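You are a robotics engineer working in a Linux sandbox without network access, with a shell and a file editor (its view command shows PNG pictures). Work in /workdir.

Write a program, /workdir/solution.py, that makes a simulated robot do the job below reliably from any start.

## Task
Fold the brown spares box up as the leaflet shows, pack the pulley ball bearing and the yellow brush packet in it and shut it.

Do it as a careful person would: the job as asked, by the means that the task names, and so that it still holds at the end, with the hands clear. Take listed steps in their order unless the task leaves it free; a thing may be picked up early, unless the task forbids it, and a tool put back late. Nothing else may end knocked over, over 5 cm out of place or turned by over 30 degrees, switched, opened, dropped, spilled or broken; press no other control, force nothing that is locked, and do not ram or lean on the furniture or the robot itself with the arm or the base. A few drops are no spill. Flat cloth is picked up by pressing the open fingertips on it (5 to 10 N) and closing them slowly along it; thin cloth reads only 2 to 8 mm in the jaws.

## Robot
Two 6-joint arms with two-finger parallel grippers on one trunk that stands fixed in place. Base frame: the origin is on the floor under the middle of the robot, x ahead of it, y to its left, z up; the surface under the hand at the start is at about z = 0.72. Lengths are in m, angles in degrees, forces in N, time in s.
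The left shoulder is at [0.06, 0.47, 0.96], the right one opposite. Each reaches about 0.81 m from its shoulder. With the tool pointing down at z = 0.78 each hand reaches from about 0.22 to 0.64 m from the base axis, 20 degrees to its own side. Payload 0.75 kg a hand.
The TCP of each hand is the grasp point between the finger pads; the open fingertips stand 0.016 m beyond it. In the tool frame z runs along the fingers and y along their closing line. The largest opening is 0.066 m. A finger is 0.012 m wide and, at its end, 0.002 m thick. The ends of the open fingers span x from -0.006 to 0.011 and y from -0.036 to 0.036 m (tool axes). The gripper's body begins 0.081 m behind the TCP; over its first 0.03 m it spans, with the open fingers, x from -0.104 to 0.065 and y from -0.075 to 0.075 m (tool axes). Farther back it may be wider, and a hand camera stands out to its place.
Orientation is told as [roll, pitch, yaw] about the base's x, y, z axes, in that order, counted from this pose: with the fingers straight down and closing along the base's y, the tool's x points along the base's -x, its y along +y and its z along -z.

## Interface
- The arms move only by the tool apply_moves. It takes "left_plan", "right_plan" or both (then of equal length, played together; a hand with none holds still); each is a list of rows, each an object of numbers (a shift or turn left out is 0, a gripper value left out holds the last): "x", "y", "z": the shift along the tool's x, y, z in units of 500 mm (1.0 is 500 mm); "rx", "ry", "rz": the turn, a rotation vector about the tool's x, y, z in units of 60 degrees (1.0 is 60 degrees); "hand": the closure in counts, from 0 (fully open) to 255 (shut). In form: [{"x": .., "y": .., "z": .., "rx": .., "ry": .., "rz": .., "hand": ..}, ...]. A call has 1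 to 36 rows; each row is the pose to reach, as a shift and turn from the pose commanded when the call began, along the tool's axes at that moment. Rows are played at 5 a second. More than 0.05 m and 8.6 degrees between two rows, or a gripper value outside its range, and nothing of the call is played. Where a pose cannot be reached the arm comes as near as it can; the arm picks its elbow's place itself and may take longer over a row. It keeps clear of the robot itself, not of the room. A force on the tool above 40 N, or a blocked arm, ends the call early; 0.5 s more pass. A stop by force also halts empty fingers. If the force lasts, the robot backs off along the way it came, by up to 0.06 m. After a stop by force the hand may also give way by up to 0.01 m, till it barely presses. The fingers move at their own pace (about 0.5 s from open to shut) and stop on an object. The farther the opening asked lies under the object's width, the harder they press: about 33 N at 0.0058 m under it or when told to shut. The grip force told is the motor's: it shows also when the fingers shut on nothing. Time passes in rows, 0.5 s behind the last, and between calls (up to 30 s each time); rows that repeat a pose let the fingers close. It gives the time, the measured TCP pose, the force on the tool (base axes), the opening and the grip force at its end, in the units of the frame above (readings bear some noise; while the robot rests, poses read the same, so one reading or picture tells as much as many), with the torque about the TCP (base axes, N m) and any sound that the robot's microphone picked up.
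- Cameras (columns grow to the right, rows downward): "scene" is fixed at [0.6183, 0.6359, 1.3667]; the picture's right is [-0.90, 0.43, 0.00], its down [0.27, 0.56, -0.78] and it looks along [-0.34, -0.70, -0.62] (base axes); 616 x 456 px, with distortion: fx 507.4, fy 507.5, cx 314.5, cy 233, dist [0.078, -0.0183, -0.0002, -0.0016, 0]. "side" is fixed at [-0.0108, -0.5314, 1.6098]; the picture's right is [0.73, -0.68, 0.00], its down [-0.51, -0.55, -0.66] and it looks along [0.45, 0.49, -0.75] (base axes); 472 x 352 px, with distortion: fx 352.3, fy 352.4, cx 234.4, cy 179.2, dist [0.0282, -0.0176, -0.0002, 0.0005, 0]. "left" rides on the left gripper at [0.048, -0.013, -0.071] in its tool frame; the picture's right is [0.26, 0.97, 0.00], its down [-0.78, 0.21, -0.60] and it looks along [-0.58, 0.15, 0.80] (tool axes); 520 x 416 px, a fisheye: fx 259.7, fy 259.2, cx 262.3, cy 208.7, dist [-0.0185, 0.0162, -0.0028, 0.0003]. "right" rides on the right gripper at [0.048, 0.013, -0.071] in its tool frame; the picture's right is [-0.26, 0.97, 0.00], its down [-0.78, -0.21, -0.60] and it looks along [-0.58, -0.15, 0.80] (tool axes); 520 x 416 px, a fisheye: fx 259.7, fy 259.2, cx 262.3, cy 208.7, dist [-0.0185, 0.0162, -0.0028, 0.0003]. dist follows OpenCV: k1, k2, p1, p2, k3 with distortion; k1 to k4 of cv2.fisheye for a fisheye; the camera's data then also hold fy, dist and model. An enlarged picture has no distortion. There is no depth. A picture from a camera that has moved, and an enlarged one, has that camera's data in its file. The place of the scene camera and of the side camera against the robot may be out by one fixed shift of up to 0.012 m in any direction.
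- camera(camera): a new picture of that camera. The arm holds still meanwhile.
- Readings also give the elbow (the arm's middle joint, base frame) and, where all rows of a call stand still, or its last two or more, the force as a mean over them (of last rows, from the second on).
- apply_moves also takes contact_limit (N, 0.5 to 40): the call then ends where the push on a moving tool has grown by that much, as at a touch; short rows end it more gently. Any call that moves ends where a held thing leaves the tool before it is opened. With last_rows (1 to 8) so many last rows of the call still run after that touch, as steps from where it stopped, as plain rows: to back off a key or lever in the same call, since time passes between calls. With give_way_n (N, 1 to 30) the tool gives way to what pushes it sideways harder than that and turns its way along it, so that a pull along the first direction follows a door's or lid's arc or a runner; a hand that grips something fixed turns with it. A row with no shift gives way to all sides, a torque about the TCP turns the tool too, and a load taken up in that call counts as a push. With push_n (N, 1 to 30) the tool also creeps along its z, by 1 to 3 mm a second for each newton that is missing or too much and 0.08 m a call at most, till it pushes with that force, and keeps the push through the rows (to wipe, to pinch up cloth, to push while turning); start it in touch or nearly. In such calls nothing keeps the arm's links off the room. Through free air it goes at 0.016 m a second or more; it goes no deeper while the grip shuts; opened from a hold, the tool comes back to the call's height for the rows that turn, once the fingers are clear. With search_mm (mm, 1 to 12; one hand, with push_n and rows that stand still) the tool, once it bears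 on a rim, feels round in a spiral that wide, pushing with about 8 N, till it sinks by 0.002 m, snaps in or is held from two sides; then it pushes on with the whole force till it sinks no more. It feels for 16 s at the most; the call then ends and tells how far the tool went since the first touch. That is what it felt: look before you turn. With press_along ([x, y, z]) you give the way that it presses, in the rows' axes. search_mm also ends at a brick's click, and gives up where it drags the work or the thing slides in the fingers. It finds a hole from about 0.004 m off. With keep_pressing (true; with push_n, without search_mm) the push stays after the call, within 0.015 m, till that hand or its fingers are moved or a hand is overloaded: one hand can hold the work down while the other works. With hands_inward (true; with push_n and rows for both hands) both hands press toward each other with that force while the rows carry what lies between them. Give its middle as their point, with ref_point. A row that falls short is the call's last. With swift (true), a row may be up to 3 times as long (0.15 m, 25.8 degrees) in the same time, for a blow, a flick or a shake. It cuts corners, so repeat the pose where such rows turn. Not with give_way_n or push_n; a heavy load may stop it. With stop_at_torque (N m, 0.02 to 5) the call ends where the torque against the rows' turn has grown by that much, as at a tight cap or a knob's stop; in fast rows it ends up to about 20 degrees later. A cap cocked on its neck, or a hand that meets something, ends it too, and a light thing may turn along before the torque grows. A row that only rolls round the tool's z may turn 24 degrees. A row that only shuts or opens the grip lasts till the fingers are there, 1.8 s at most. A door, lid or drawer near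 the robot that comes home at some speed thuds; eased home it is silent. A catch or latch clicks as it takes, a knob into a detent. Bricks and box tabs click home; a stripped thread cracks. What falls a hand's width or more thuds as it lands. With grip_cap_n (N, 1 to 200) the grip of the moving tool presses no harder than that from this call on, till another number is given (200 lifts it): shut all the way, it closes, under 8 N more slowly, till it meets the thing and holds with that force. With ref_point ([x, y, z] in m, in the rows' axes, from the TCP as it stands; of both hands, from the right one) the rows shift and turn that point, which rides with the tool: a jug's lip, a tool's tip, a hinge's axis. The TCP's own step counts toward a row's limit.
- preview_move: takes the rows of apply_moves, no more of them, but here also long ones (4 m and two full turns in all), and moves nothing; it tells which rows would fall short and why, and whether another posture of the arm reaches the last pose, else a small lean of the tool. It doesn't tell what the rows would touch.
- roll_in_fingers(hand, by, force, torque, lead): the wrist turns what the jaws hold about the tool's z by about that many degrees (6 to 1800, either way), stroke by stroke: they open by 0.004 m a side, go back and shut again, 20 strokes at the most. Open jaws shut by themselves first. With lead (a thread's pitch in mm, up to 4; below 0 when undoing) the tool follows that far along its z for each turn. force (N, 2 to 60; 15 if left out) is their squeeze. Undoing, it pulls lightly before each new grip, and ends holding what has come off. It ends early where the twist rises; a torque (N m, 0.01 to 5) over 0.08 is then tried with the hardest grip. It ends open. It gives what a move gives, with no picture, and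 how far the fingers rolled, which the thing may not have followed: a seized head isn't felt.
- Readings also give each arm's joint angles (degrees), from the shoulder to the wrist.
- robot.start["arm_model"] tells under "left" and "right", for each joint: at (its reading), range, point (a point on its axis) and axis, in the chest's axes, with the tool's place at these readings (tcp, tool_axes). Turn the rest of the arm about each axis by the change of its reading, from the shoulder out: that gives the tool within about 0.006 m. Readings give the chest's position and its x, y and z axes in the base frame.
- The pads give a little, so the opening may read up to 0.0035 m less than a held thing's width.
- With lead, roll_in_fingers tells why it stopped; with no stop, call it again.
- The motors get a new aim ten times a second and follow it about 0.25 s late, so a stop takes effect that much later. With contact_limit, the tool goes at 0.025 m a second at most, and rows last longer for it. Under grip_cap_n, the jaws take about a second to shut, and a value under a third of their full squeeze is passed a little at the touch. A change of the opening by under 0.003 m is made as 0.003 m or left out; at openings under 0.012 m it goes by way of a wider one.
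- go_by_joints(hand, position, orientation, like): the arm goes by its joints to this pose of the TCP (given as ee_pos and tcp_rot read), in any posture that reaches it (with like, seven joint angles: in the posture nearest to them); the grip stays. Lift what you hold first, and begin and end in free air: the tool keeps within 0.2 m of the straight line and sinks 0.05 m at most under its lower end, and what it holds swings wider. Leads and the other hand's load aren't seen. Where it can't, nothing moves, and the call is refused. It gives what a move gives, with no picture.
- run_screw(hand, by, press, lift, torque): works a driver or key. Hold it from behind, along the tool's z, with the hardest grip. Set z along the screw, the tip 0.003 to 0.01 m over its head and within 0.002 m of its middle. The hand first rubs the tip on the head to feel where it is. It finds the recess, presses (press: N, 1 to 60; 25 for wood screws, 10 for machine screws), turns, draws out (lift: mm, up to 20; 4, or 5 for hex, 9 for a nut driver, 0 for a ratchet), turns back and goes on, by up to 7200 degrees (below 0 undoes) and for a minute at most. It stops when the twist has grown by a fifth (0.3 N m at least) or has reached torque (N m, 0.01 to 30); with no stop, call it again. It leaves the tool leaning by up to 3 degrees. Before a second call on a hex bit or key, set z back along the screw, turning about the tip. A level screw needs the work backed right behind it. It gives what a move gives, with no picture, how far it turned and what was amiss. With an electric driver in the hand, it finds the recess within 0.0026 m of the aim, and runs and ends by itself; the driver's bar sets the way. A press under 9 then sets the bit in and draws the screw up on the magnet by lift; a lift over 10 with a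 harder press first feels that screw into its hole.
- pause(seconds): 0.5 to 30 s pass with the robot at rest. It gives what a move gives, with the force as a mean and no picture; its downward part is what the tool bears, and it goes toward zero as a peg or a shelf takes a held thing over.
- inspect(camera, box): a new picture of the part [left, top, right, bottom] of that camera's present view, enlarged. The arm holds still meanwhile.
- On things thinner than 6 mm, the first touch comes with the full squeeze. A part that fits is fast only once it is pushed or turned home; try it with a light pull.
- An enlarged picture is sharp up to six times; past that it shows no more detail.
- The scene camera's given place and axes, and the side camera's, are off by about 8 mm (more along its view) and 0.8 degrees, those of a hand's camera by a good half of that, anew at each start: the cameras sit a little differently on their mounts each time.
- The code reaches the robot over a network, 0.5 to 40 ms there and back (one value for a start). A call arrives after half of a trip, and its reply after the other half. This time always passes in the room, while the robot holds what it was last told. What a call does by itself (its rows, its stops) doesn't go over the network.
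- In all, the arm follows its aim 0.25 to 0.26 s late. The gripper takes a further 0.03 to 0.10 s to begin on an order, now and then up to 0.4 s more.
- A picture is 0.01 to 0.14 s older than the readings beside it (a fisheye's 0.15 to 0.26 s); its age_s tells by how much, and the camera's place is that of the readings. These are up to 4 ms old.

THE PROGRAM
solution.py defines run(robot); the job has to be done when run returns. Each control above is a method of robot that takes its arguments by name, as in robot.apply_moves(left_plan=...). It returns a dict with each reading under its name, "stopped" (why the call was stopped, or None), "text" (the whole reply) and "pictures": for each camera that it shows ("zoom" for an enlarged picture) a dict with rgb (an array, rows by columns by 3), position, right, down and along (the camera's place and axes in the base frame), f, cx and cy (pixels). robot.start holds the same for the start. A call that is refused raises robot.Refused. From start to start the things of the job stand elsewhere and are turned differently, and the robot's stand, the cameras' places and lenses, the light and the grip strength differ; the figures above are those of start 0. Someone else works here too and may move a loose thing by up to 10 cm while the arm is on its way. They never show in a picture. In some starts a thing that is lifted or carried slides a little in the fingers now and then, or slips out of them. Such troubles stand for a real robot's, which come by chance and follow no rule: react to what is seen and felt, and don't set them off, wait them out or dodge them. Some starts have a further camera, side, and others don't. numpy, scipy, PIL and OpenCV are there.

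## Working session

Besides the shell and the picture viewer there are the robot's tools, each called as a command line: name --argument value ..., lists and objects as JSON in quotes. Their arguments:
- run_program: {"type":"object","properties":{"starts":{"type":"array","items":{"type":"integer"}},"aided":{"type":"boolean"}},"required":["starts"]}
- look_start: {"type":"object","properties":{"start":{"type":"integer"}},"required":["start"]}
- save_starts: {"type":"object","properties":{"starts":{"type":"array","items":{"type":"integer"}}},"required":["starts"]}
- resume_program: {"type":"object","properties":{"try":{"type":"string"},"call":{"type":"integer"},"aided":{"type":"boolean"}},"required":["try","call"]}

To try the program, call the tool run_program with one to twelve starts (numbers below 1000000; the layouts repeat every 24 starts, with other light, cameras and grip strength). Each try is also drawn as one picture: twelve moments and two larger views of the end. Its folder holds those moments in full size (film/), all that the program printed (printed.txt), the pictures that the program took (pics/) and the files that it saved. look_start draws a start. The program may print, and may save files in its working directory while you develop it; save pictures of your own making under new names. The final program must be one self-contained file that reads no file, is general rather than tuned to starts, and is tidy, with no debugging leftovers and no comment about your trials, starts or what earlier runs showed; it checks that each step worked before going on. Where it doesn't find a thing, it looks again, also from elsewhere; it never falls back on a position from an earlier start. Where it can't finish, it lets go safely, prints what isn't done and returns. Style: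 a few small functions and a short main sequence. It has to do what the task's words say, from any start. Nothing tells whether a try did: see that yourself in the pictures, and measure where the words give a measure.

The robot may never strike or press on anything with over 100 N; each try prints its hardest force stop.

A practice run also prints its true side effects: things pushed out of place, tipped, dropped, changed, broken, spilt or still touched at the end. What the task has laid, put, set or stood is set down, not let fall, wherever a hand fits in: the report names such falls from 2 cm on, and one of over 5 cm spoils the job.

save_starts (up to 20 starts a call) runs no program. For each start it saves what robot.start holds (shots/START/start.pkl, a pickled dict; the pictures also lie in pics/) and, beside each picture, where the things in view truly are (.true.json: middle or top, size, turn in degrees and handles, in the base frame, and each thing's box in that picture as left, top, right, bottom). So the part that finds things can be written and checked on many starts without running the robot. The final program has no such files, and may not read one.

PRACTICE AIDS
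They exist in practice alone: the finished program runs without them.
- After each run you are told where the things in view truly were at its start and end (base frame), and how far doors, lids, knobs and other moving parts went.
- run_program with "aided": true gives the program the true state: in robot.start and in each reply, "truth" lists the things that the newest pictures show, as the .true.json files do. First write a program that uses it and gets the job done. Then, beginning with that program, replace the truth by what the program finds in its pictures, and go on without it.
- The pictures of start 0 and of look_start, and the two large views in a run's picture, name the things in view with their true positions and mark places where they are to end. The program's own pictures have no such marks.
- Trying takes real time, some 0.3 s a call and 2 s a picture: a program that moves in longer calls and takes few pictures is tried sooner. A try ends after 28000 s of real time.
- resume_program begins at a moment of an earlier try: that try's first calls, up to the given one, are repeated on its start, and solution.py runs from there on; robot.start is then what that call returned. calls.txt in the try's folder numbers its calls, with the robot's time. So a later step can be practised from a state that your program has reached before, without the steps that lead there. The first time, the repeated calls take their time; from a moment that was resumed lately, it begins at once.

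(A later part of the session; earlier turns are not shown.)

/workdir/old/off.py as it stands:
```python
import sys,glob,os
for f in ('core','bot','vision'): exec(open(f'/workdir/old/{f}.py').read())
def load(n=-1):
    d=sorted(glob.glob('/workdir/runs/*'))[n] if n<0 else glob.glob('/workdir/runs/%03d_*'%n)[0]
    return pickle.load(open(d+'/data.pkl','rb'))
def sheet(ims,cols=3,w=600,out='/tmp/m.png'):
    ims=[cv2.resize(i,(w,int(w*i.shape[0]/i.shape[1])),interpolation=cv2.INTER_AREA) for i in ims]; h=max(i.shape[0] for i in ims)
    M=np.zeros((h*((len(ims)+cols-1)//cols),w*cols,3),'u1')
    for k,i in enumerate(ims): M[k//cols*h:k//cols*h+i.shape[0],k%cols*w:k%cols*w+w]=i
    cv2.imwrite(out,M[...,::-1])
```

```bash
cd /workdir; cat src/e_job.py; cat src/d_vision.py
```

```text
# ---------------------------------------------------------------- what is known of the job

Thing = namedtuple("Thing", "name sight width grips slot")     # grips: turns of the hand that can hold it
BEARING = Thing("bearing", sight_bearing, 52, range(0, 360, 45), (16, 38))
PACKET = Thing("packet", sight_packet, 38, (0, 180), (-2, -33))
CLEARLY = 0.55
ROLLED = {"front": 89, "rim": 81, "inner": 98}
CALIBRATION_VIEWS = np.array([[47, 23, 111, 59, 20, -99], [58, 57, 45, -28, 64, -103], [44, 54, 49, 49, 87, 9],
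                              [40, 20, 106, 22, 76, 30], [43, 23, 114, 69, 32, 91], [62, 55, 45, -26, 78, 124],
                              [67, 31, 97, -67, 45, 16]], float)
LOOKOUTS = [(280 if y % 140 else 430, y) for y in range(-420, 421, 70)]


class Job:
    """The hands, the table, and what was last seen of the box and of the things to pack."""

    def __init__(self, robot):
        self.hands = Hands(robot)
        self.top = self.room = self.box = None
        self.angles, self.bends, self.things = {}, {}, {}
        self.flush = False       # the lid was felt to be down

    @property
    def locked(self):
        """Whether the inner wall's tabs were heard to click in."""
        return self.hands.clicks > 0

    def arrive(self, goals, jaws=()):
        """Swing the hands over the box and down to their goals; a hand with no goal goes to rest."""
        hands, height = self.hands, max(135, self.height() + 55)
        ends = {arm: arm.posture(goals[arm]) if arm in goals else PARK for arm in hands.arms}
        if any(q is None for q in ends.values()):
            raise Trouble("a hand cannot reach its place")
        for arm in hands.arms:
            if arm.unsure:
                hands.jump(arm, arm.raised(arm.goal_q, height))
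        hands.play({arm: arm.swing(arm.raised(arm.goal_q, height)) for arm in hands.arms})
        for arm, opening in zip(goals, jaws):
            arm.jaws = opening
        inward = {arm: arm.side * (arm.goal - arm.forward(q))[1, 3] for arm, q in ends.items()}
        waits = {arm: 6 * [arm.sent] * bool(inward[hands.other(arm)] < min(inward[arm], -30)) for arm in ends}
        hands.play({arm: waits[arm] + arm.swing(arm.raised(q, height)) + arm.swing(q) for arm, q in ends.items()})

    def height(self):
        return blank_shape(np.eye(4), self.angles)[..., 2].max()

    def easiest(self, options):
        """Of options (arm, poses, ...), the one that its arm runs through with most to spare."""
        margins = [arm.ease(poses, self.room) for arm, poses, *_ in options]
        if max(margins) < -3:
            raise Trouble("no hand can get there")
        return options[int(np.argmax(margins))]

    def view(self, spots, height=190):
        """Pictures from above spots of the table, given per arm, or from as near to them as it reaches."""
        height, goals = max(height, self.height() + 60), {}
        for arm, (x, y) in spots.items():
            for back in range(0, 150, 30):
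                goals[arm] = pose([x - back, y, TABLE + height], DOWN)
                if arm.posture(goals[arm]) is not None:
                    break
        self.arrive(goals, (WIDE, WIDE))
        return [sorted_out(self.hands.picture(arm)) for arm in spots]

    def survey(self):
        """Look at the flat blank from many sides: this calibrates the arms and maps the table."""
        hands, raw = self.hands, []
        for arm in hands.arms:
            hands.jump(arm, PARK)
            arm.jaws = WIDE
        for arm in hands.arms:
            for q in CALIBRATION_VIEWS:
                hands.play({arm: arm.swing(q)})
                raw.append(hands.picture(arm))
            hands.play({arm: arm.swing(PARK)})
        box = calibrate_on_blank(hands.arms, raw)
        for arm in hands.arms:
            arm.reset(arm.sent)
        pictures = [sorted_out(p) for p in raw]
        self.box, self.top = box, table_top(pictures)
        standing = sum(1 * p["white"] - p["table"] for p in pictures) > 0
        self.room = distance_to(binary_opening(standing & self.top & (filled(blank_shape(box, {})) == 0), iterations=6))
        for thing in (BEARING, PACKET):
            self.spot(thing, pictures) or self.find(thing)

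    def look(self, changed=()):
        """See where the box is and how its creases stand; the changed ones may have any angle."""
        known = ROLLED if self.locked else {}
        changed = [name for name in changed if name not in known]
        angles = {**dict.fromkeys(changed, 0), **self.angles, **known}
        x, y = np.clip(blank_shape(self.box, angles).mean((0, 1))[:2], (300, -60), (385, 75))
        for back, spread, height, purity_needed in ((10, 115, 190, 0.95), (40, 170, 250, 0.9)):
            pictures = self.view({arm: (x - back, y + arm.side * spread) for arm in self.hands.arms}, height)
            if seen := see_box(pictures, self.top, self.box, angles, changed, purity_needed):
                self.box, self.angles = seen
                return
        raise Trouble("the box is not to be seen")

    def spot(self, thing, pictures):
        """Note where a thing lies, if one of the pictures shows it clearly."""
        clarity, T = max((thing.sight(p, self.top & seen_steeply(p)) for p in pictures), key=lambda sight: sight[0])
        if clarity > CLEARLY:
            before = heading(self.things.get(thing, T))
            self.things[thing] = on_table(*T[:2, 3], before + (heading(T) - before + 90) % 180 - 90)
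        return clarity > CLEARLY

    def find(self, thing):
        """Look for a thing where it should be, then ever farther from there."""
        expected = self.things.get(thing, self.box)[:2, 3] - (15, 0)
        for x, y in [expected] + sorted(LOOKOUTS, key=lambda spot: np.linalg.norm(spot - expected)):
            arm = self.hands.left if y > 0 else self.hands.right
            if self.spot(thing, self.view({arm: (np.clip(x, 270, 430), y)})):
                return
        raise Trouble(f"the {thing.name} is not to be seen")


def calibrate_on_blank(arms, raw):
    """Calibrate the arms from pictures of the flat blank, and give its pose; each round brings in more pictures."""
    for _ in range(3):
        pictures = [sorted_out(p) for p in raw]
        views, shots = views_of("card", pictures, table_top(pictures)), []
        box = search(lambda T: blank_shape(T, {}), views, 300, range(0, 360, 30))
        for picture, view in zip(pictures, views):
            seeming = match_box([view], box, {})[0]
            [edges] = fit_edges([picture], seeming, {}, camera_doubt=(12, 4), reaches=(16, 10, 6, 3))[2]
            if len(edges[0]) > 40 and purity(blank_shape(seeming, {}), [view]) > 0.85:
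                shots.append((picture, edges))
        while shots:
            box, misfits = calibrate(arms, shots, box)
            if max(misfits) < 1.5:
                break
            del shots[np.argmax(misfits)]
    if any(sum(p["arm"] is arm for p, _ in shots) < 4 for arm in arms):
        raise Trouble("the flat blank is not to be seen")
    return box


# ---------------------------------------------------------------- seeing

CELL = 2.0
GRID = np.stack(np.meshgrid(np.arange(100, 900, CELL), np.arange(-600, 600, CELL), [TABLE]), -1)[:, :, 0]
TALL = 22                    # height of the bearing and of the packet
SEAL_RADIUS = 22
PACKET_CORNERS = np.array([[(x, y, z) for x, y in ((28, 19), (-28, 19), (-28, -19), (28, -19))] for z in (0, TALL)])
PACKET_FACES = np.array([PACKET_CORNERS[1]] + [PACKET_CORNERS[[0, 0, 1, 1], [k - 1, k, k, k - 1]] for k in range(4)])


def camera_pose(picture):
    return from_axes(picture["position"], [picture["right"], picture["down"], picture["along"]])


def project(picture, camera, points):
    """Pixels of points in a hand camera's fisheye picture."""
    p = apply(inv(camera), points)
    radius = np.hypot(p[..., 0], p[..., 1]) + 1e-9
    theta = np.minimum(np.arctan2(radius, p[..., 2]), 1.5)
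    scale = theta * np.polyval([*picture["dist"][::-1], 1], theta ** 2) / radius
    return p[..., :2] * scale[..., None] * [picture["f"], picture["fy"]] + [picture["cx"], picture["cy"]]


def sample(image, pixels):
    return cv2.remap(image, pixels[..., 0].astype("f4"), pixels[..., 1].astype("f4"), cv2.INTER_LINEAR)


def cells(points):
    """Column and row of points in the maps of the table."""
    return (points[..., :2] - GRID[0, 0, :2]) / CELL


def filled(polygons):
    """A map that is 1 inside convex polygons."""
    mask = np.zeros(GRID.shape[:2], "i1")
    for corners in np.rint(16 * cells(polygons)).astype("i4"):
        cv2.fillConvexPoly(mask, corners, 1, shift=4)
    return mask


def distance_to(mask):
    """A map of the distance to a region, below zero inside it."""
    return CELL * (distance_transform_edt(mask == 0) - distance_transform_edt(mask != 0))


def read_map(values, points):
    return map_coordinates(values, cells(np.reshape(points, (-1, 3))).T[::-1], order=0, mode="nearest")


def overhead(picture, height=0):
    """The picture's red, green and blue as maps of the level at a height above the table."""
    return sample(picture["rgb"], project(picture, picture["pose"], GRID + height * Z)).transpose(2, 0, 1)


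def without_fingers(picture, arm):
    """The picture with the hand's own fingers blacked out."""
    rgb = picture["rgb"].copy()
    for side in (1, -1):
        finger = np.array([(x, side * (arm.opening / 2 + y), 18 - d) for d in range(0, 90, 8)
                           for x in (-6 - 0.32 * d, min(9 + 0.3 * d, 28)) for y in (0.08 * d - 2, 4 + 0.36 * d)])
        cv2.fillConvexPoly(rgb, cv2.convexHull(project(picture, arm.camera @ arm.mount, finger).astype("i4")), 0)
    return dict(picture, rgb=rgb)


def sorted_out(picture):
    """The picture in units of the table's colour, with maps of bare table, white paper, card and yellow."""
    picture = dict(picture, pose=picture["arm"].eye(picture["readings"]))
    colours = overhead(picture)
    bluish = (colours[2] > 1.05 * colours[0]) & (colours[2] > 60)
    if bluish.sum() < 500:
        raise Trouble("a picture does not show the table")
    table = np.median(colours[:, bluish], 1)
    red, green, blue = colours / table[:, None, None]
    cool, warm = red < 1.17 * blue, (red > 1.68 * blue) & (red > 0.4)
    yellow = (red > 1.5 * blue) & (red > 0.55) & (green > 0.65 * blue + 0.525 * red)
    return dict(picture, rgb=(picture["rgb"] / table).astype("f4"), table=cool & (blue > 0.48),
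                white=~cool & ~warm & (blue > 0.8), card=warm & ~yellow, yellow=yellow)


def table_top(pictures):
    """A map of the table, with all that lies on it."""
    seen = binary_opening(sum(p["table"] for p in pictures) > 1, iterations=10)
    if not seen.any():
        raise Trouble("the table is not to be seen")
    return filled(cv2.convexHull(GRID[seen, :2].astype("f4")).transpose(1, 0, 2)) > 0


def seen_steeply(picture):
    """The part of the table that the camera looks down on by 30 degrees or more."""
    eye = picture["pose"][:3, 3]
    return np.linalg.norm(GRID - eye, axis=2) < 2 * (eye[2] - TABLE)


def silhouette(polygons, eye):
    """The part of the table that the polygons hide from the eye."""
    return filled(eye + (polygons - eye) * (eye[2] - TABLE) / np.maximum(eye[2] - polygons[..., 2:], 20))


def views_of(colour, pictures, top):
    """For each picture its eye and a map of votes: 1 for the colour, -1 for bare table."""
    return [(p["pose"][:3, 3], (p[colour] & top).astype("i1") - p["table"]) for p in pictures]


def agreement(polygons, views):
    return sum(cv2.sumElems(silhouette(polygons, eye) * votes)[0] for eye, votes in views)


def purity(polygons, views):
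    """1 if a shape covers only its own colour, less as bare table shows through it."""
    return agreement(polygons, views) / (50 + agreement(polygons, [(eye, np.abs(votes)) for eye, votes in views]))


def climb(score, x, steps, finest=0.1):
    """The place of the best score near x, found by ever smaller steps along the rows of steps."""
    best, scale = score(x), 1.0
    while scale > finest:
        before = best
        for step in np.r_[steps, -steps] * scale:
            while (value := score(x + step)) > best:
                best, x = value, x + step
        scale /= 1 if best > before else 2
    return x


def search(shape, views, size, turns):
    """The pose of a shape, looked for all over the table; shape gives polygons for a pose."""
    def score(x):
        return agreement(shape(on_table(*x)), views)

    heat = cv2.GaussianBlur(sum((votes > 0).astype("f4") for _, votes in views), (0, 0), size / 4 / CELL)
    middle = GRID.reshape(-1, 3)[heat.argmax()]
    starts = [np.r_[(middle - shape(on_table(0, 0, turn)).mean((0, 1)))[:2], turn] for turn in turns]
    steps = np.diag([size / 12, size / 12, 8])
    rough = max((climb(score, x, steps, 0.4) for x in starts), key=score)
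    return on_table(*climb(score, rough, steps / 4))


def sight_packet(picture, top):
    """How clearly the picture shows the packet (about 1 is clear), and its pose."""
    [(eye, _)] = views = views_of("yellow", [picture], top)
    T = search(lambda T: apply(T, PACKET_FACES), views, 56, (0, 60, 120))
    return agreement(apply(T, PACKET_FACES), views) / (1 + silhouette(apply(T, PACKET_FACES), eye).sum()) / 0.8, T


def sight_bearing(picture, top):
    """How clearly the picture shows the bearing's red seal (about 1 is clear), and its pose."""
    red, green, blue = overhead(picture, TALL)
    redness = np.minimum(red - green, red - 2 * green + blue) / (red + green + blue + 0.3)
    off_ring = CELL * np.hypot(*np.mgrid[-18:19, -18:19]) - SEAL_RADIUS
    narrow, wide = (np.exp(-(off_ring / width) ** 2) for width in (2.5, 9))
    response = cv2.filter2D(redness, -1, narrow / narrow.sum() - wide / wide.sum()) * top
    return response.max() / 0.04, on_table(*GRID[response >= 0.8 * response.max()].mean(0)[:2], 0)


def find_edges(picture, camera, angles, reach):
    """Match outline points to edges in the picture: their panels, places, pixel normals and pixels."""
    all_frames = panel_frames(angles)
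    frames, eye, spots = all_frames[OWNER], camera[:3, 3], SPOTS.copy()
    view = eye - placed(frames, spots)
    distance = np.linalg.norm(view, axis=1)
    facing = (view * frames[:, :3, 2]).sum(1) / distance
    spots[:, 2] += np.sign(facing) * HALF
    points = placed(frames, spots)
    pixels = project(picture, camera, points)
    tangent = project(picture, camera, placed(frames, spots + 0.1 * ALONG)) - pixels
    normal = np.c_[-tangent[:, 1], tangent[:, 0]] / (np.linalg.norm(tangent, axis=1)[:, None] + 1e-9)
    per_mm = ((project(picture, camera, placed(frames, spots + OUTWARD)) - pixels) * normal).sum(1)
    normal *= np.sign(per_mm)[:, None]
    ok = (np.abs(facing) > 0.15) & (pixels > 6).all(1) & (pixels < np.array(picture["rgb"].shape[1::-1]) - 6).all(1)
    ok &= first_hit(all_frames, eye, points, 1) > 1 - 4 / distance
    for px in (1.5, 5):
        beyond = spots + OUTWARD * np.minimum(px / (np.abs(per_mm) + 1e-6), 15)[:, None]
        ok &= np.isinf(first_hit(all_frames, eye, placed(frames, beyond)))
    owner, spots, pixels, normal = OWNER[ok], spots[ok], pixels[ok], normal[ok]
    if not ok.any():
        return owner, spots, normal, pixels
    s = np.arange(-reach - 8, reach + 8.1, 0.5)
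    lines = pixels[:, None] + normal[:, None] * s[:, None]
    red, _, blue = sample(picture["rgb"], lines).transpose(2, 0, 1)
    card, table = red - blue, (red < 1.17 * blue) & (blue > 0.35)
    slope = -gaussian_filter1d(card, 1.6, axis=1, order=1)
    inside, outside = np.roll(card, 5, 1), np.roll(card, -5, 1)
    good = (inside > 0.15) & (outside < 0.4 * inside) & np.roll(maximum_filter1d(table, 9, axis=1), -9, 1)
    good &= (np.abs(s) <= reach) & (slope == maximum_filter1d(slope, 3, axis=1)) & (slope > 0.05 * inside)
    score = np.where(good, slope / np.maximum(inside, 0.15) / (1 + np.abs(s) / reach), 0)
    rows, best = np.arange(len(score)), np.clip(score.argmax(1), 1, len(s) - 2)
    a, b, c = (slope[rows, best + k] for k in (-1, 0, 1))
    shift = s[best] + 0.25 * (a - c) / np.minimum(a - 2 * b + c, -1e-6)
    ok = score[rows, best] > 0
    return owner[ok], spots[ok], normal[ok], (pixels + normal * shift[:, None])[ok]


def edge_misses(picture, camera, frames, edges):
    owner, spots, normal, pixels = edges
    return ((project(picture, camera, placed(frames[owner], spots)) - pixels) * normal).sum(1)


def fit_edges(pictures, box, angles, camera_doubt=(0.6, 0.2), reaches=(8, 5, 3)):
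    """Refine the box's pose and the bent creases' angles; also gives the edges that fit, per picture."""
    doubt = np.r_[4, 4, 2, np.tile(np.repeat(camera_doubt, 3), len(pictures)), np.full(len(angles), 5)]

    def state(x):
        move, nudges, turns = np.split(x * doubt, [3, 3 + 6 * len(pictures)])
        moved = nudged(box, np.r_[move[:2], 0, 0, 0, move[2]])
        cameras = [inv(moved) @ nudged(p["pose"], d) for p, d in zip(pictures, nudges.reshape(-1, 6))]
        return moved, {name: angles[name] + turn for name, turn in zip(angles, turns)}, cameras

    def misses(x):
        _, now, cameras = state(x)
        frames = panel_frames(now)
        return [edge_misses(p, camera, frames, e) for p, camera, e in zip(pictures, cameras, edges)]

    x = np.zeros(len(doubt))
    for reach in reaches:
        _, now, cameras = state(x)
        edges = [find_edges(p, camera, now, reach) for p, camera in zip(pictures, cameras)]
        for scale in reach / np.array([3, 4.5, 6]):
            miss = np.concatenate(misses(x))
            J = np.array([(np.concatenate(misses(x + 1e-3 * e)) - miss) / 1e-3 for e in np.eye(len(x))])
            weight = 1 / (1 + (miss / scale) ** 2) ** 2 / (4 * scale ** 2 + 1)
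            x = x - np.linalg.solve((J * weight) @ J.T + np.eye(len(x)), J @ (weight * miss) + x)
    return *state(x)[:2], [[part[np.abs(miss) < 1] for part in e] for e, miss in zip(edges, misses(x))]


def match_box(views, box, angles, changed=()):
    """From a guess, the pose and crease angles of the box; the changed creases may have any angle."""
    def score(x):
        now = {**angles, **dict(zip(changed, x[3:]))}
        return agreement(blank_shape(on_table(*x[:3]), now), views) - 0.3 * np.abs(x - guess)[3:].sum()

    guess = np.r_[box[:2, 3], heading(box), [angles[name] for name in changed]]
    steps = np.diag(np.r_[4, 4, 2, np.full(len(changed), 8)])
    steps = np.r_[steps, np.diff(steps[3:], axis=0)]       # one crease up and the next down
    starts = [np.r_[guess[:3], bends] for bends in product(range(0, 120, 18), repeat=len(changed))]
    x = max((climb(score, x, steps, 0.2) for x in [guess] + sorted(starts, key=score)[-2:]), key=score)
    return on_table(*x[:3]), {**angles, **dict(zip(changed, x[3:]))}


def see_box(pictures, top, box, angles, changed, purity_needed):
    """The box's pose and crease angles, or None if no shape fits the pictures."""
    views = views_of("card", pictures, top)
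    for lost in (False, True):
        if lost:
            box = search(lambda T: blank_shape(T, angles), views, 300, heading(box) + np.arange(-60, 61, 30))
        found, now, edges = fit_edges(pictures, *match_box(views, box, angles, changed))
        if purity(blank_shape(found, now), views) > purity_needed and sum(len(e[0]) for e in edges) > 40:
            return found, now


def calibrate(arms, shots, box):
    """Set the arms' joint offsets, camera mounts and bases from pictures of the flat blank and their edges.

    Gives the blank's pose and each picture's misfit in pixels."""
    doubt = np.r_[np.tile([3, 1, 1, 6, 4, 4] + [4, 4, 4, 0.6, 0.6, 0.6] + [5, 5, 1, 1], 2), 30, 30, 10]
    flat = panel_frames({})

    def install(x):
        *parts, move = np.split(x * doubt, [16, 32])
        for arm, part in zip(arms, parts):
            arm.offset, arm.mount = part[:6], nudged(np.eye(4), part[6:12])
            arm.base = pose([*part[12:14], 0]) @ about(arm.points[0], [*part[14:], 0], 1)
        return nudged(box, np.r_[move[:2], 0, 0, 0, move[2]])

    def misses(x):
        into_box = inv(install(x))
        return [edge_misses(p, into_box @ p["arm"].eye(p["readings"]), flat, edges) for p, edges in shots]

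    x = least_squares(lambda x: np.concatenate([m * 12 / np.sqrt(len(m)) for m in misses(x)] + [x]),
                      np.zeros(len(doubt)), method="lm", xtol=1e-3, ftol=1e-3).x
    misfits = [np.sqrt(np.mean(m ** 2)) for m in misses(x)]
    return install(x), misfits
```

```bash
cd /workdir; cat dev/replay.py dev/fuzz.py dev/drop.py; sed -n 95,150p runs/083_start133/calls.txt | cut -c1-200
```

```text
exec(open('/workdir/dev/off.py').read())
def rawpics(run,st):
    """hand pictures of a clean run, as Hands.picture gives them (in order)"""
    arms={n:Arm(st,n) for n in('left','right')}; out=[]; k={'left':0,'right':0}
    for f in sorted(glob.glob(rundir(run)+'/pics/*.json'),key=lambda f:int(os.path.basename(f).split('_')[0])):
        n,name=os.path.basename(f)[:-5].split('_')
        if n=='000' or name not in arms: continue
        p=json.load(open(f)); p['rgb']=cv2.imread(f[:-5]+'.png')[...,::-1].copy(); a=arms[name]; a.opening=66
        T=camera_pose(p)@inv(a.camera)
        q=a.solve(T,CALIBRATION_VIEWS[k[name]])[0] if k[name]<7 else a.posture(T); k[name]+=1
        out.append(dict(without_fingers(p,a),arm=a,readings=q,n=n))
    return list(arms.values()),out
exec(open('/workdir/dev/dry.py').read())
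import traceback
seed0,n,spread=map(int,sys.argv[1:4])
def layout(rng):
    while True:
        psi=rng.uniform(-spread,spread); c=np.array([rng.uniform(350,480),rng.uniform(-110,180)])
        box=(*(c-np.array(arc(50,psi))),psi); S=blank_shape(on_table(*box),{})
        leaf=LEAFS[rng.integers(len(LEAFS))]
        lm=filled(np.array([apply(on_table(*leaf),[[0,0,0],[400,0,0],[400,300,0],[0,300,0]])])); room=distance_to(lm)
        if S[...,0].min()<160 or read_map(room,S).min()<15: continue
        D=distance_to(filled(S)+lm)
        b=(rng.uniform(230,580),rng.uniform(100,370)); p=(rng.uniform(260,560),rng.uniform(-330,-20),rng.uniform(-180,180))
        if read_map(D,np.array([*b,0]))<35 or read_map(D,np.array([*p[:2],0]))<35: continue
        return box,b,p,leaf
for seed in range(seed0,seed0+n):
    box,b,p,leaf=layout(np.random.default_rng(seed)); j=DryJob(box,b,p,[leaf]); j.top=GRID[...,0]>min(200,blank_shape(j.box,{})[...,0].min()-5); h=j.hands; h.every=6; msgs=[]
    def go(tag,f,*a):
        h.clear()
        try: f(*a)
        except Trouble as x: msgs.append('%s: %s'%(tag,x)); return False
        except Exception: msgs.append(tag+' CRASH '+traceback.format_exc()[-300:]); return False
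        lim=dict(hands=10,platform=5,table=8,limit=0.1)
        msgs.extend('%s %s=%.0f'%(tag,k,h.m[k]) for k in lim if h.m[k]<lim[k]); return True
    for st in STEPS[:2]:
        h.held=st.subject.width
        if not st.done(j,st.subject) and go(st.subject.name,st.act,j,st.subject):
            go('find',j.find,st.subject)
            if not st.done(j,st.subject): msgs.append('not aside')
    for _ in range(2): go('bring',bring_box,j,SIDES_PLACE)
    if apart(j.box,SIDES_PLACE)>18 or abs(heading(j.box))>7: msgs.append('not brought %s'%xyh(j.box))
    j.box=WINGS_PLACE; j.angles={'left side':89,'right side':89,**ROLLED,'flap':49,'left wing':95,'right wing':95}; h.clicks=2
    for st in STEPS[13:15]:
        h.held=st.subject.width; go('pack '+st.subject.name,st.act,j,st.subject)
    if msgs: print(seed,np.round(box).astype(int),np.round(b).astype(int),np.round(p).astype(int),leaf,msgs,flush=True)
print('done',seed0,n)
def experiment(j):
    """forced drops: the first carries of each thing are cut at a given v of the box frame"""
    h=j.hands; play=Hands.play; plan={'bearing':DROPS[0],'packet':DROPS[1]}; now=[None]
    def dropping(self,commands,carrying=False,**kw):
        (arm,rows),=commands.items() if carrying else [(None,[])]
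        if carrying and len(rows)>6 and plan[now[0]]:
            v=plan[now[0]].pop(0); P=np.array([apply(inv(j.box)@arm.base@T,FINGERTIP) for T in rows]); k=int(np.abs(np.abs(P[:,1])-v).argmin())
            play(self,{arm:rows[:k+1]},carrying); arm.reset(arm.sent); self.grip(arm,arm.opening+12); self.wait(1.5); arm.jaws=0
            print('DROP',now[0],P[k].round()); raise Trouble('left the tool')
        return play(self,commands,carrying,**kw)
    Hands.play=dropping
    def tell():
        tr=_ROBOT.truth; B=truth_box(tr)[0]
        print('   truth',[(n,apply(inv(B),1000*np.array(tr[THINGNAME[n]]['centre'])).round().tolist(),tr[THINGNAME[n]].get('tilt')) for n in plan if THINGNAME[n] in tr])
    f=Job.find
    def find(s,t): f(s,t); tell()
    Job.find=find
    for st in STEPS[13:15]:
        now[0]=st.subject.name
        if not accomplish(j,st): print('Not done',st.what); break
    j.arrive({})
95 156.8 s apply_moves
96 158.1 s apply_moves
97 158.9 s go_by_joints
98 159.6 s go_by_joints
99 160.8 s apply_moves
100 161.8 s pause
101 161.8 s camera
102 163.2 s apply_moves
103 164.1 s apply_moves
104 165.4 s apply_moves
105 166.7 s apply_moves
106 167.5 s go_by_joints
107 168.2 s go_by_joints
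108 169.4 s apply_moves
109 170.4 s pause
110 170.4 s camera
111 171.8 s apply_moves
112 172.7 s apply_moves
113 174.0 s apply_moves
114 175.3 s apply_moves
115 176.1 s go_by_joints
116 176.8 s go_by_joints
117 178.2 s apply_moves
118 179.2 s pause
119 179.2 s camera
120 180.6 s apply_moves
121 181.5 s apply_moves
122 182.8 s apply_moves
123 184.1 s apply_moves
124 184.9 s go_by_joints
125 185.6 s go_by_joints
126 186.7 s apply_moves
127 187.7 s pause
128 187.7 s camera
129 189.2 s apply_moves
130 190.1 s apply_moves
131 191.4 s apply_moves
132 192.7 s apply_moves
133 193.5 s go_by_joints
134 194.2 s go_by_joints
135 195.3 s apply_moves
136 196.3 s pause
137 196.4 s camera
138 197.8 s apply_moves
139 198.7 s apply_moves
140 200.0 s apply_moves
141 201.3 s apply_moves
142 202.1 s go_by_joints
143 202.8 s go_by_joints
144 204.0 s apply_moves
145 205.0 s pause
146 205.0 s camera
147 206.7 s apply_moves
```

```bash
cd /workdir; cat dev/dry.py; cat dev/off.py | head -60; ls runs/083_start133/pics | head -80 | tr '\n' ' '
```

```text
exec(open('/workdir/dev/off.py').read()); exec(open('/workdir/dev/clear.py').read())
_cmd=Arm.command
def _c(self,q,force):
    T=_cmd(self,q,force); return (q.copy(),T)
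Arm.command=_c
LEAFS=((435,-228,-73),(500,-220,-80),(550,-210,-93),(585,-50,-85),(590,-115,-94),(615,10,-90),(600,60,-46))
LEAF=[inv(on_table(*c)) for c in LEAFS]
def leaflet(P):
    out=[]
    for T in LEAF:
        p=apply(T,P); out.append(np.sqrt(np.maximum(-p[:,0],0)**2+np.maximum((0.36*p[:,2]-p[:,1])*.94,0)**2+np.maximum(p[:,2]-265,0)**2).min())
    return min(out)
class DryHands(Hands):
    def __init__(s,job):
        st=start(3); s.job=job; s.left,s.right=s.arms=Arm(st,'left'),Arm(st,'right'); s.clear(); s.every=3; s.clicks=0; s.held=1.7
        for a in s.arms: a.angles=PARK.copy(); a.reset(None); a.sent=(PARK,None); a.unsure=False
    def clear(s): s.m=dict(hands=999,platform=999,leaflet=999,limit=999,q4=999,table=999,card=999,transit=999); s.rows=0; s.where={}; s.transit=False
    def wait(s,t): s.rows+=5*t
    def picture(s,arm): s.rows+=4
    def low(s,k,v,a):
        if v<s.m[k]: s.m[k]=v; s.where[k]=(a.name[0],round(s.rows/5),a.forward(a.angles)[:3,3].round().tolist())
    def play(s,commands,carrying=False,**kw):
        if not any(commands.values()): return
        n=max(map(len,commands.values())); s.rows+=n+3; s.clicks+=1
        for i in sorted(set(range(0,n,s.every))|{n-1}):
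            for a,c in commands.items():
                if c: a.sent=c[min(i,len(c)-1)]; a.angles=a.sent[0]; a.opening=a.jaws or s.held
            C=[cloud(a,a.angles,a.jaws) for a in s.arms]; A=[np.vstack(c) for c in C]
            s.low('hands',dist(A[0][::2],A[1][::2]),s.left); card=card_cloud(s.job.box,s.job.angles) if s.job.angles else []
            for a,P,c in zip(s.arms,A,C):
                if a not in commands: continue
                s.low('platform',platform(P),a); s.low('leaflet',leaflet(P),a); s.low('limit',margin(a,a.angles),a)
                s.low('table',c[1][:,2].min()-720,a); s.low('card',dist(card,c[1]),a)
                if s.transit: s.low('transit',dist(card,c[0]),a)
                if a.goal[2,3]<760: s.low('q4',abs(a.angles[4]),a)
def sorted_out(p): return p
class DryJob(Job):
    def __init__(s,box,bearing=(393,183),packet=(416,-233,-55),leaves=LEAFS[1:]):
        s.box=on_table(*box); s.angles={}; s.bends={}; s.hands=DryHands(s); s.flush=False; s.things={BEARING:on_table(*bearing),PACKET:on_table(*packet)}
        s.top=GRID[...,0]>200; s.room=distance_to(filled(np.array([apply(on_table(*c),[[0,0,0],[400,0,0],[400,300,0],[0,300,0]]) for c in leaves])))
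    def arrive(s,*a): s.hands.transit=True; Job.arrive(s,*a); s.hands.transit=False
    def look(s,changed=()):
        s.angles={**dict.fromkeys(changed,-10),**s.angles}
        x,y=np.clip(blank_shape(s.box,s.angles).mean((0,1))[:2],(300,-60),(385,75)); s.view({a:(x-10,y+a.side*115) for a in s.hands.arms})
    def spot(s,*a): return True
    def run(s,tag,f,*a):
        h=s.hands; h.clear(); t=time.process_time()
        try: f(*a); e=''
        except Trouble as x: e='!! '+str(x)
        print('%-28s'%tag,' '.join('%s=%.0f'%kv for kv in h.m.items()),'t=%.0f'%(h.rows/5),{k:v for k,v in h.where.items() if h.m[k]<dict(limit=4,q4=12,table=10).get(k,10)} or '',e)
    def step(s,st):
        s.hands.held=st.subject.width if isinstance(st.subject,Thing) else 1.7
        if st.done(s,st.subject): return
        if st.place is not None and apart(s.box,st.place)>18: s.run('  bring',bring_box,s,st.place)
        def go():
            st.act(s,st.subject)
            if st.subject=='front': s.angles.update(rim=14,inner=14)
            s.find(st.subject) if isinstance(st.subject,Thing) else s.look(st.creases)
        s.run(st.what,go)
Stroke.tip=lambda s: apply(inv(s.frame)@s.arm.goal,FINGERTIP+s.finger*s.opening/2*Y)[::2]
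import sys,glob,os,pickle,json,time
for f in sorted(glob.glob('/workdir/src/*.py'))+['/workdir/dev/dbg.py']: exec(compile(open(f).read(),f,'exec'))
def rundir(n=-1): return sorted(glob.glob('/workdir/runs/*'))[n] if isinstance(n,int) else glob.glob('/workdir/runs/%s'%n)[0]
def load(n=-1):
    """data of a run, with its arms (d['arms']) and usable pictures"""
    d=pickle.load(open(rundir(n)+'/data.pkl','rb')); d['marks']={k:pickle.loads(m) for k,m in d['marks'].items()}; d['arms']={}
    for a in d['marks']['end']['arms']: arm=d['arms'][a['name']]=Arm.__new__(Arm); arm.__dict__.update(a)
    for p in d['pics']: p['rgb']=cv2.imdecode(p['rgb'],1); p['arm']=d['arms'][p['arm']]
    return d
def start(s): return pickle.load(open(f'/workdir/shots/{s}/start.pkl','rb'))
def sheet(ims,cols=3,w=600,out='/tmp/m.png'):
    ims=[cv2.resize(i,(w,int(w*i.shape[0]/i.shape[1])),interpolation=cv2.INTER_AREA if i.shape[1]>w else cv2.INTER_CUBIC) for i in ims]; h=max(i.shape[0] for i in ims)
    M=np.zeros((h*((len(ims)+cols-1)//cols),w*cols,3),'u1')
    for k,i in enumerate(ims): M[k//cols*h:k//cols*h+i.shape[0],k%cols*w:k%cols*w+w]=i
    cv2.imwrite(out,M[...,::-1])
def overlay(p,box,ang,k=2):
    im=cv2.resize(p['rgb'],None,fx=k,fy=k,interpolation=cv2.INTER_CUBIC); F=box@panel_frames(ang)
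    for u in project(p,p['arm'].eye(p['readings']),placed(F[OWNER],SPOTS)): cv2.circle(im,tuple(((u+.5)*k).astype(int).clip(-9999,9999).tolist()),1,(255,255,255),-1)
    return im
def trace(d,first,last,names='lr',keys=()):
    """fingertip middle (actual, goal) in the true box frame per call"""
    for e in d['log']:
        if first<=e['n']<=last and 'left_opening' in e:
            B=on_table(*e['truth'][0]) if 'truth' in e else np.eye(4); out=[]
            for a in d['arms'].values():
                if a.name[0] in names: a.read(e); out+=[a.name[0],apply(inv(B)@a.pose,FINGERTIP).round().astype(int),apply(inv(B)@e['goal'][a.name][0],FINGERTIP).round().astype(int),'F',(B[:3,:3].T@e[a.name+'_force']).round().astype(int),'op%.0f'%a.opening]
            print(e['n'],*out,*([e['truth'][0].round().astype(int),'tilt',e['truth'][2],[round(e['truth'][1][k]) for k in keys]] if 'truth' in e else []))
def rubs(d,name,first,last):
    """polar tip of the outer finger about the true crease"""
    f=FOLDS[name]; a=d['arms'][f.worker]; out=[]
    keys=[name] if name!='front' else ['front','rim','inner']
    for e in d['log']:
        if first<=e['n']<=last and 'left_opening' in e and 'truth' in e:
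            a.read(e); F=on_table(*e['truth'][0])@pose([*f.crease[:2],0],rot(Z,f.crease[2]))
            t=apply(inv(F)@a.pose,FINGERTIP+(1 if f.spin==0 else -1)*a.opening/2*Y); fo=F[:3,:3].T@e[a.name+'_force']
            out.append('%d:(%.0f,%.1f)F%.0f,%.0f|%s'%(e['n'],t[0],t[2],fo[0],fo[2],'/'.join('%.0f'%e['truth'][1][k] for k in keys)))
    print(name,' '.join(out))
def lidtrace(d,first,last):
    """fingertips about the true back crease: left upper, left lower, right middle; and the flap's root and edge"""
    L,R=d['arms']['left'],d['arms']['right']
    for e in d['log']:
        if first<=e['n']<=last and 'left_opening' in e:
            L.read(e); R.read(e); F=on_table(*e['truth'][0])@pose([61.5,0,0]); a=e['truth'][1]; b,l,f=a['back'],a['lid'],a['flap']
            t=lambda T,k,o: apply(inv(F)@T,FINGERTIP+k*o/2*Y)[::2].round().astype(int)
            root=on_lid(b,l,LID,0)
            print(e['n'],'Lup',t(L.pose,-1,L.opening),'Llo',t(L.pose,1,L.opening),t(e['goal']['left'][0],1,L.opening),'F',(F[:3,:3].T@e['left_force'])[::2].round().astype(int),'R',t(R.pose,0,0),t(e['goal']['right'][0],0,0),'F',(F[:3,:3].T@e['right_force'])[::2].round().astype(int),'| %.0f %.0f %.0f'%(b,l,f),root.round().astype(int),(root+arc(31,b+l+f)).round().astype(int),e['truth'][0].round().astype(int),'t',e['truth'][2])
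def rolltrace(d,first,last):
    R=d['arms']['right']
    for e in d['log']:
        if first<=e['n']<=last and 'left_opening' in e:
            R.read(e); F=on_table(*e['truth'][0])@pose([-61.5,0,0],rot(Z,180)); a=e['truth'][1]; f,r,i=a['front'],a['rim'],a['inner']
            t=lambda T,k: apply(inv(F)@T,FINGERTIP+k*R.opening/2*Y)[::2].round().astype(int); c=np.add(arc(39.1,f),(0,1.5)); h=c+arc(6.8,f+r)
            print(e['n'],'lead',t(R.pose,1),t(e['goal']['right'][0],1),'trail',t(R.pose,-1),'F',(F[:3,:3].T@e['right_force'])[::2].round().astype(int),'op%.0f'%R.opening,'| %.0f %.0f %.0f ear %.0f'%(f,r,i,a['left front ear']),'hinge',h.round().astype(int),'edge',(h+arc(36.6,f+r+i)).round().astype(int),e['truth'][0].round().astype(int),'t',e['truth'][2],e.get('heard') or '')
```

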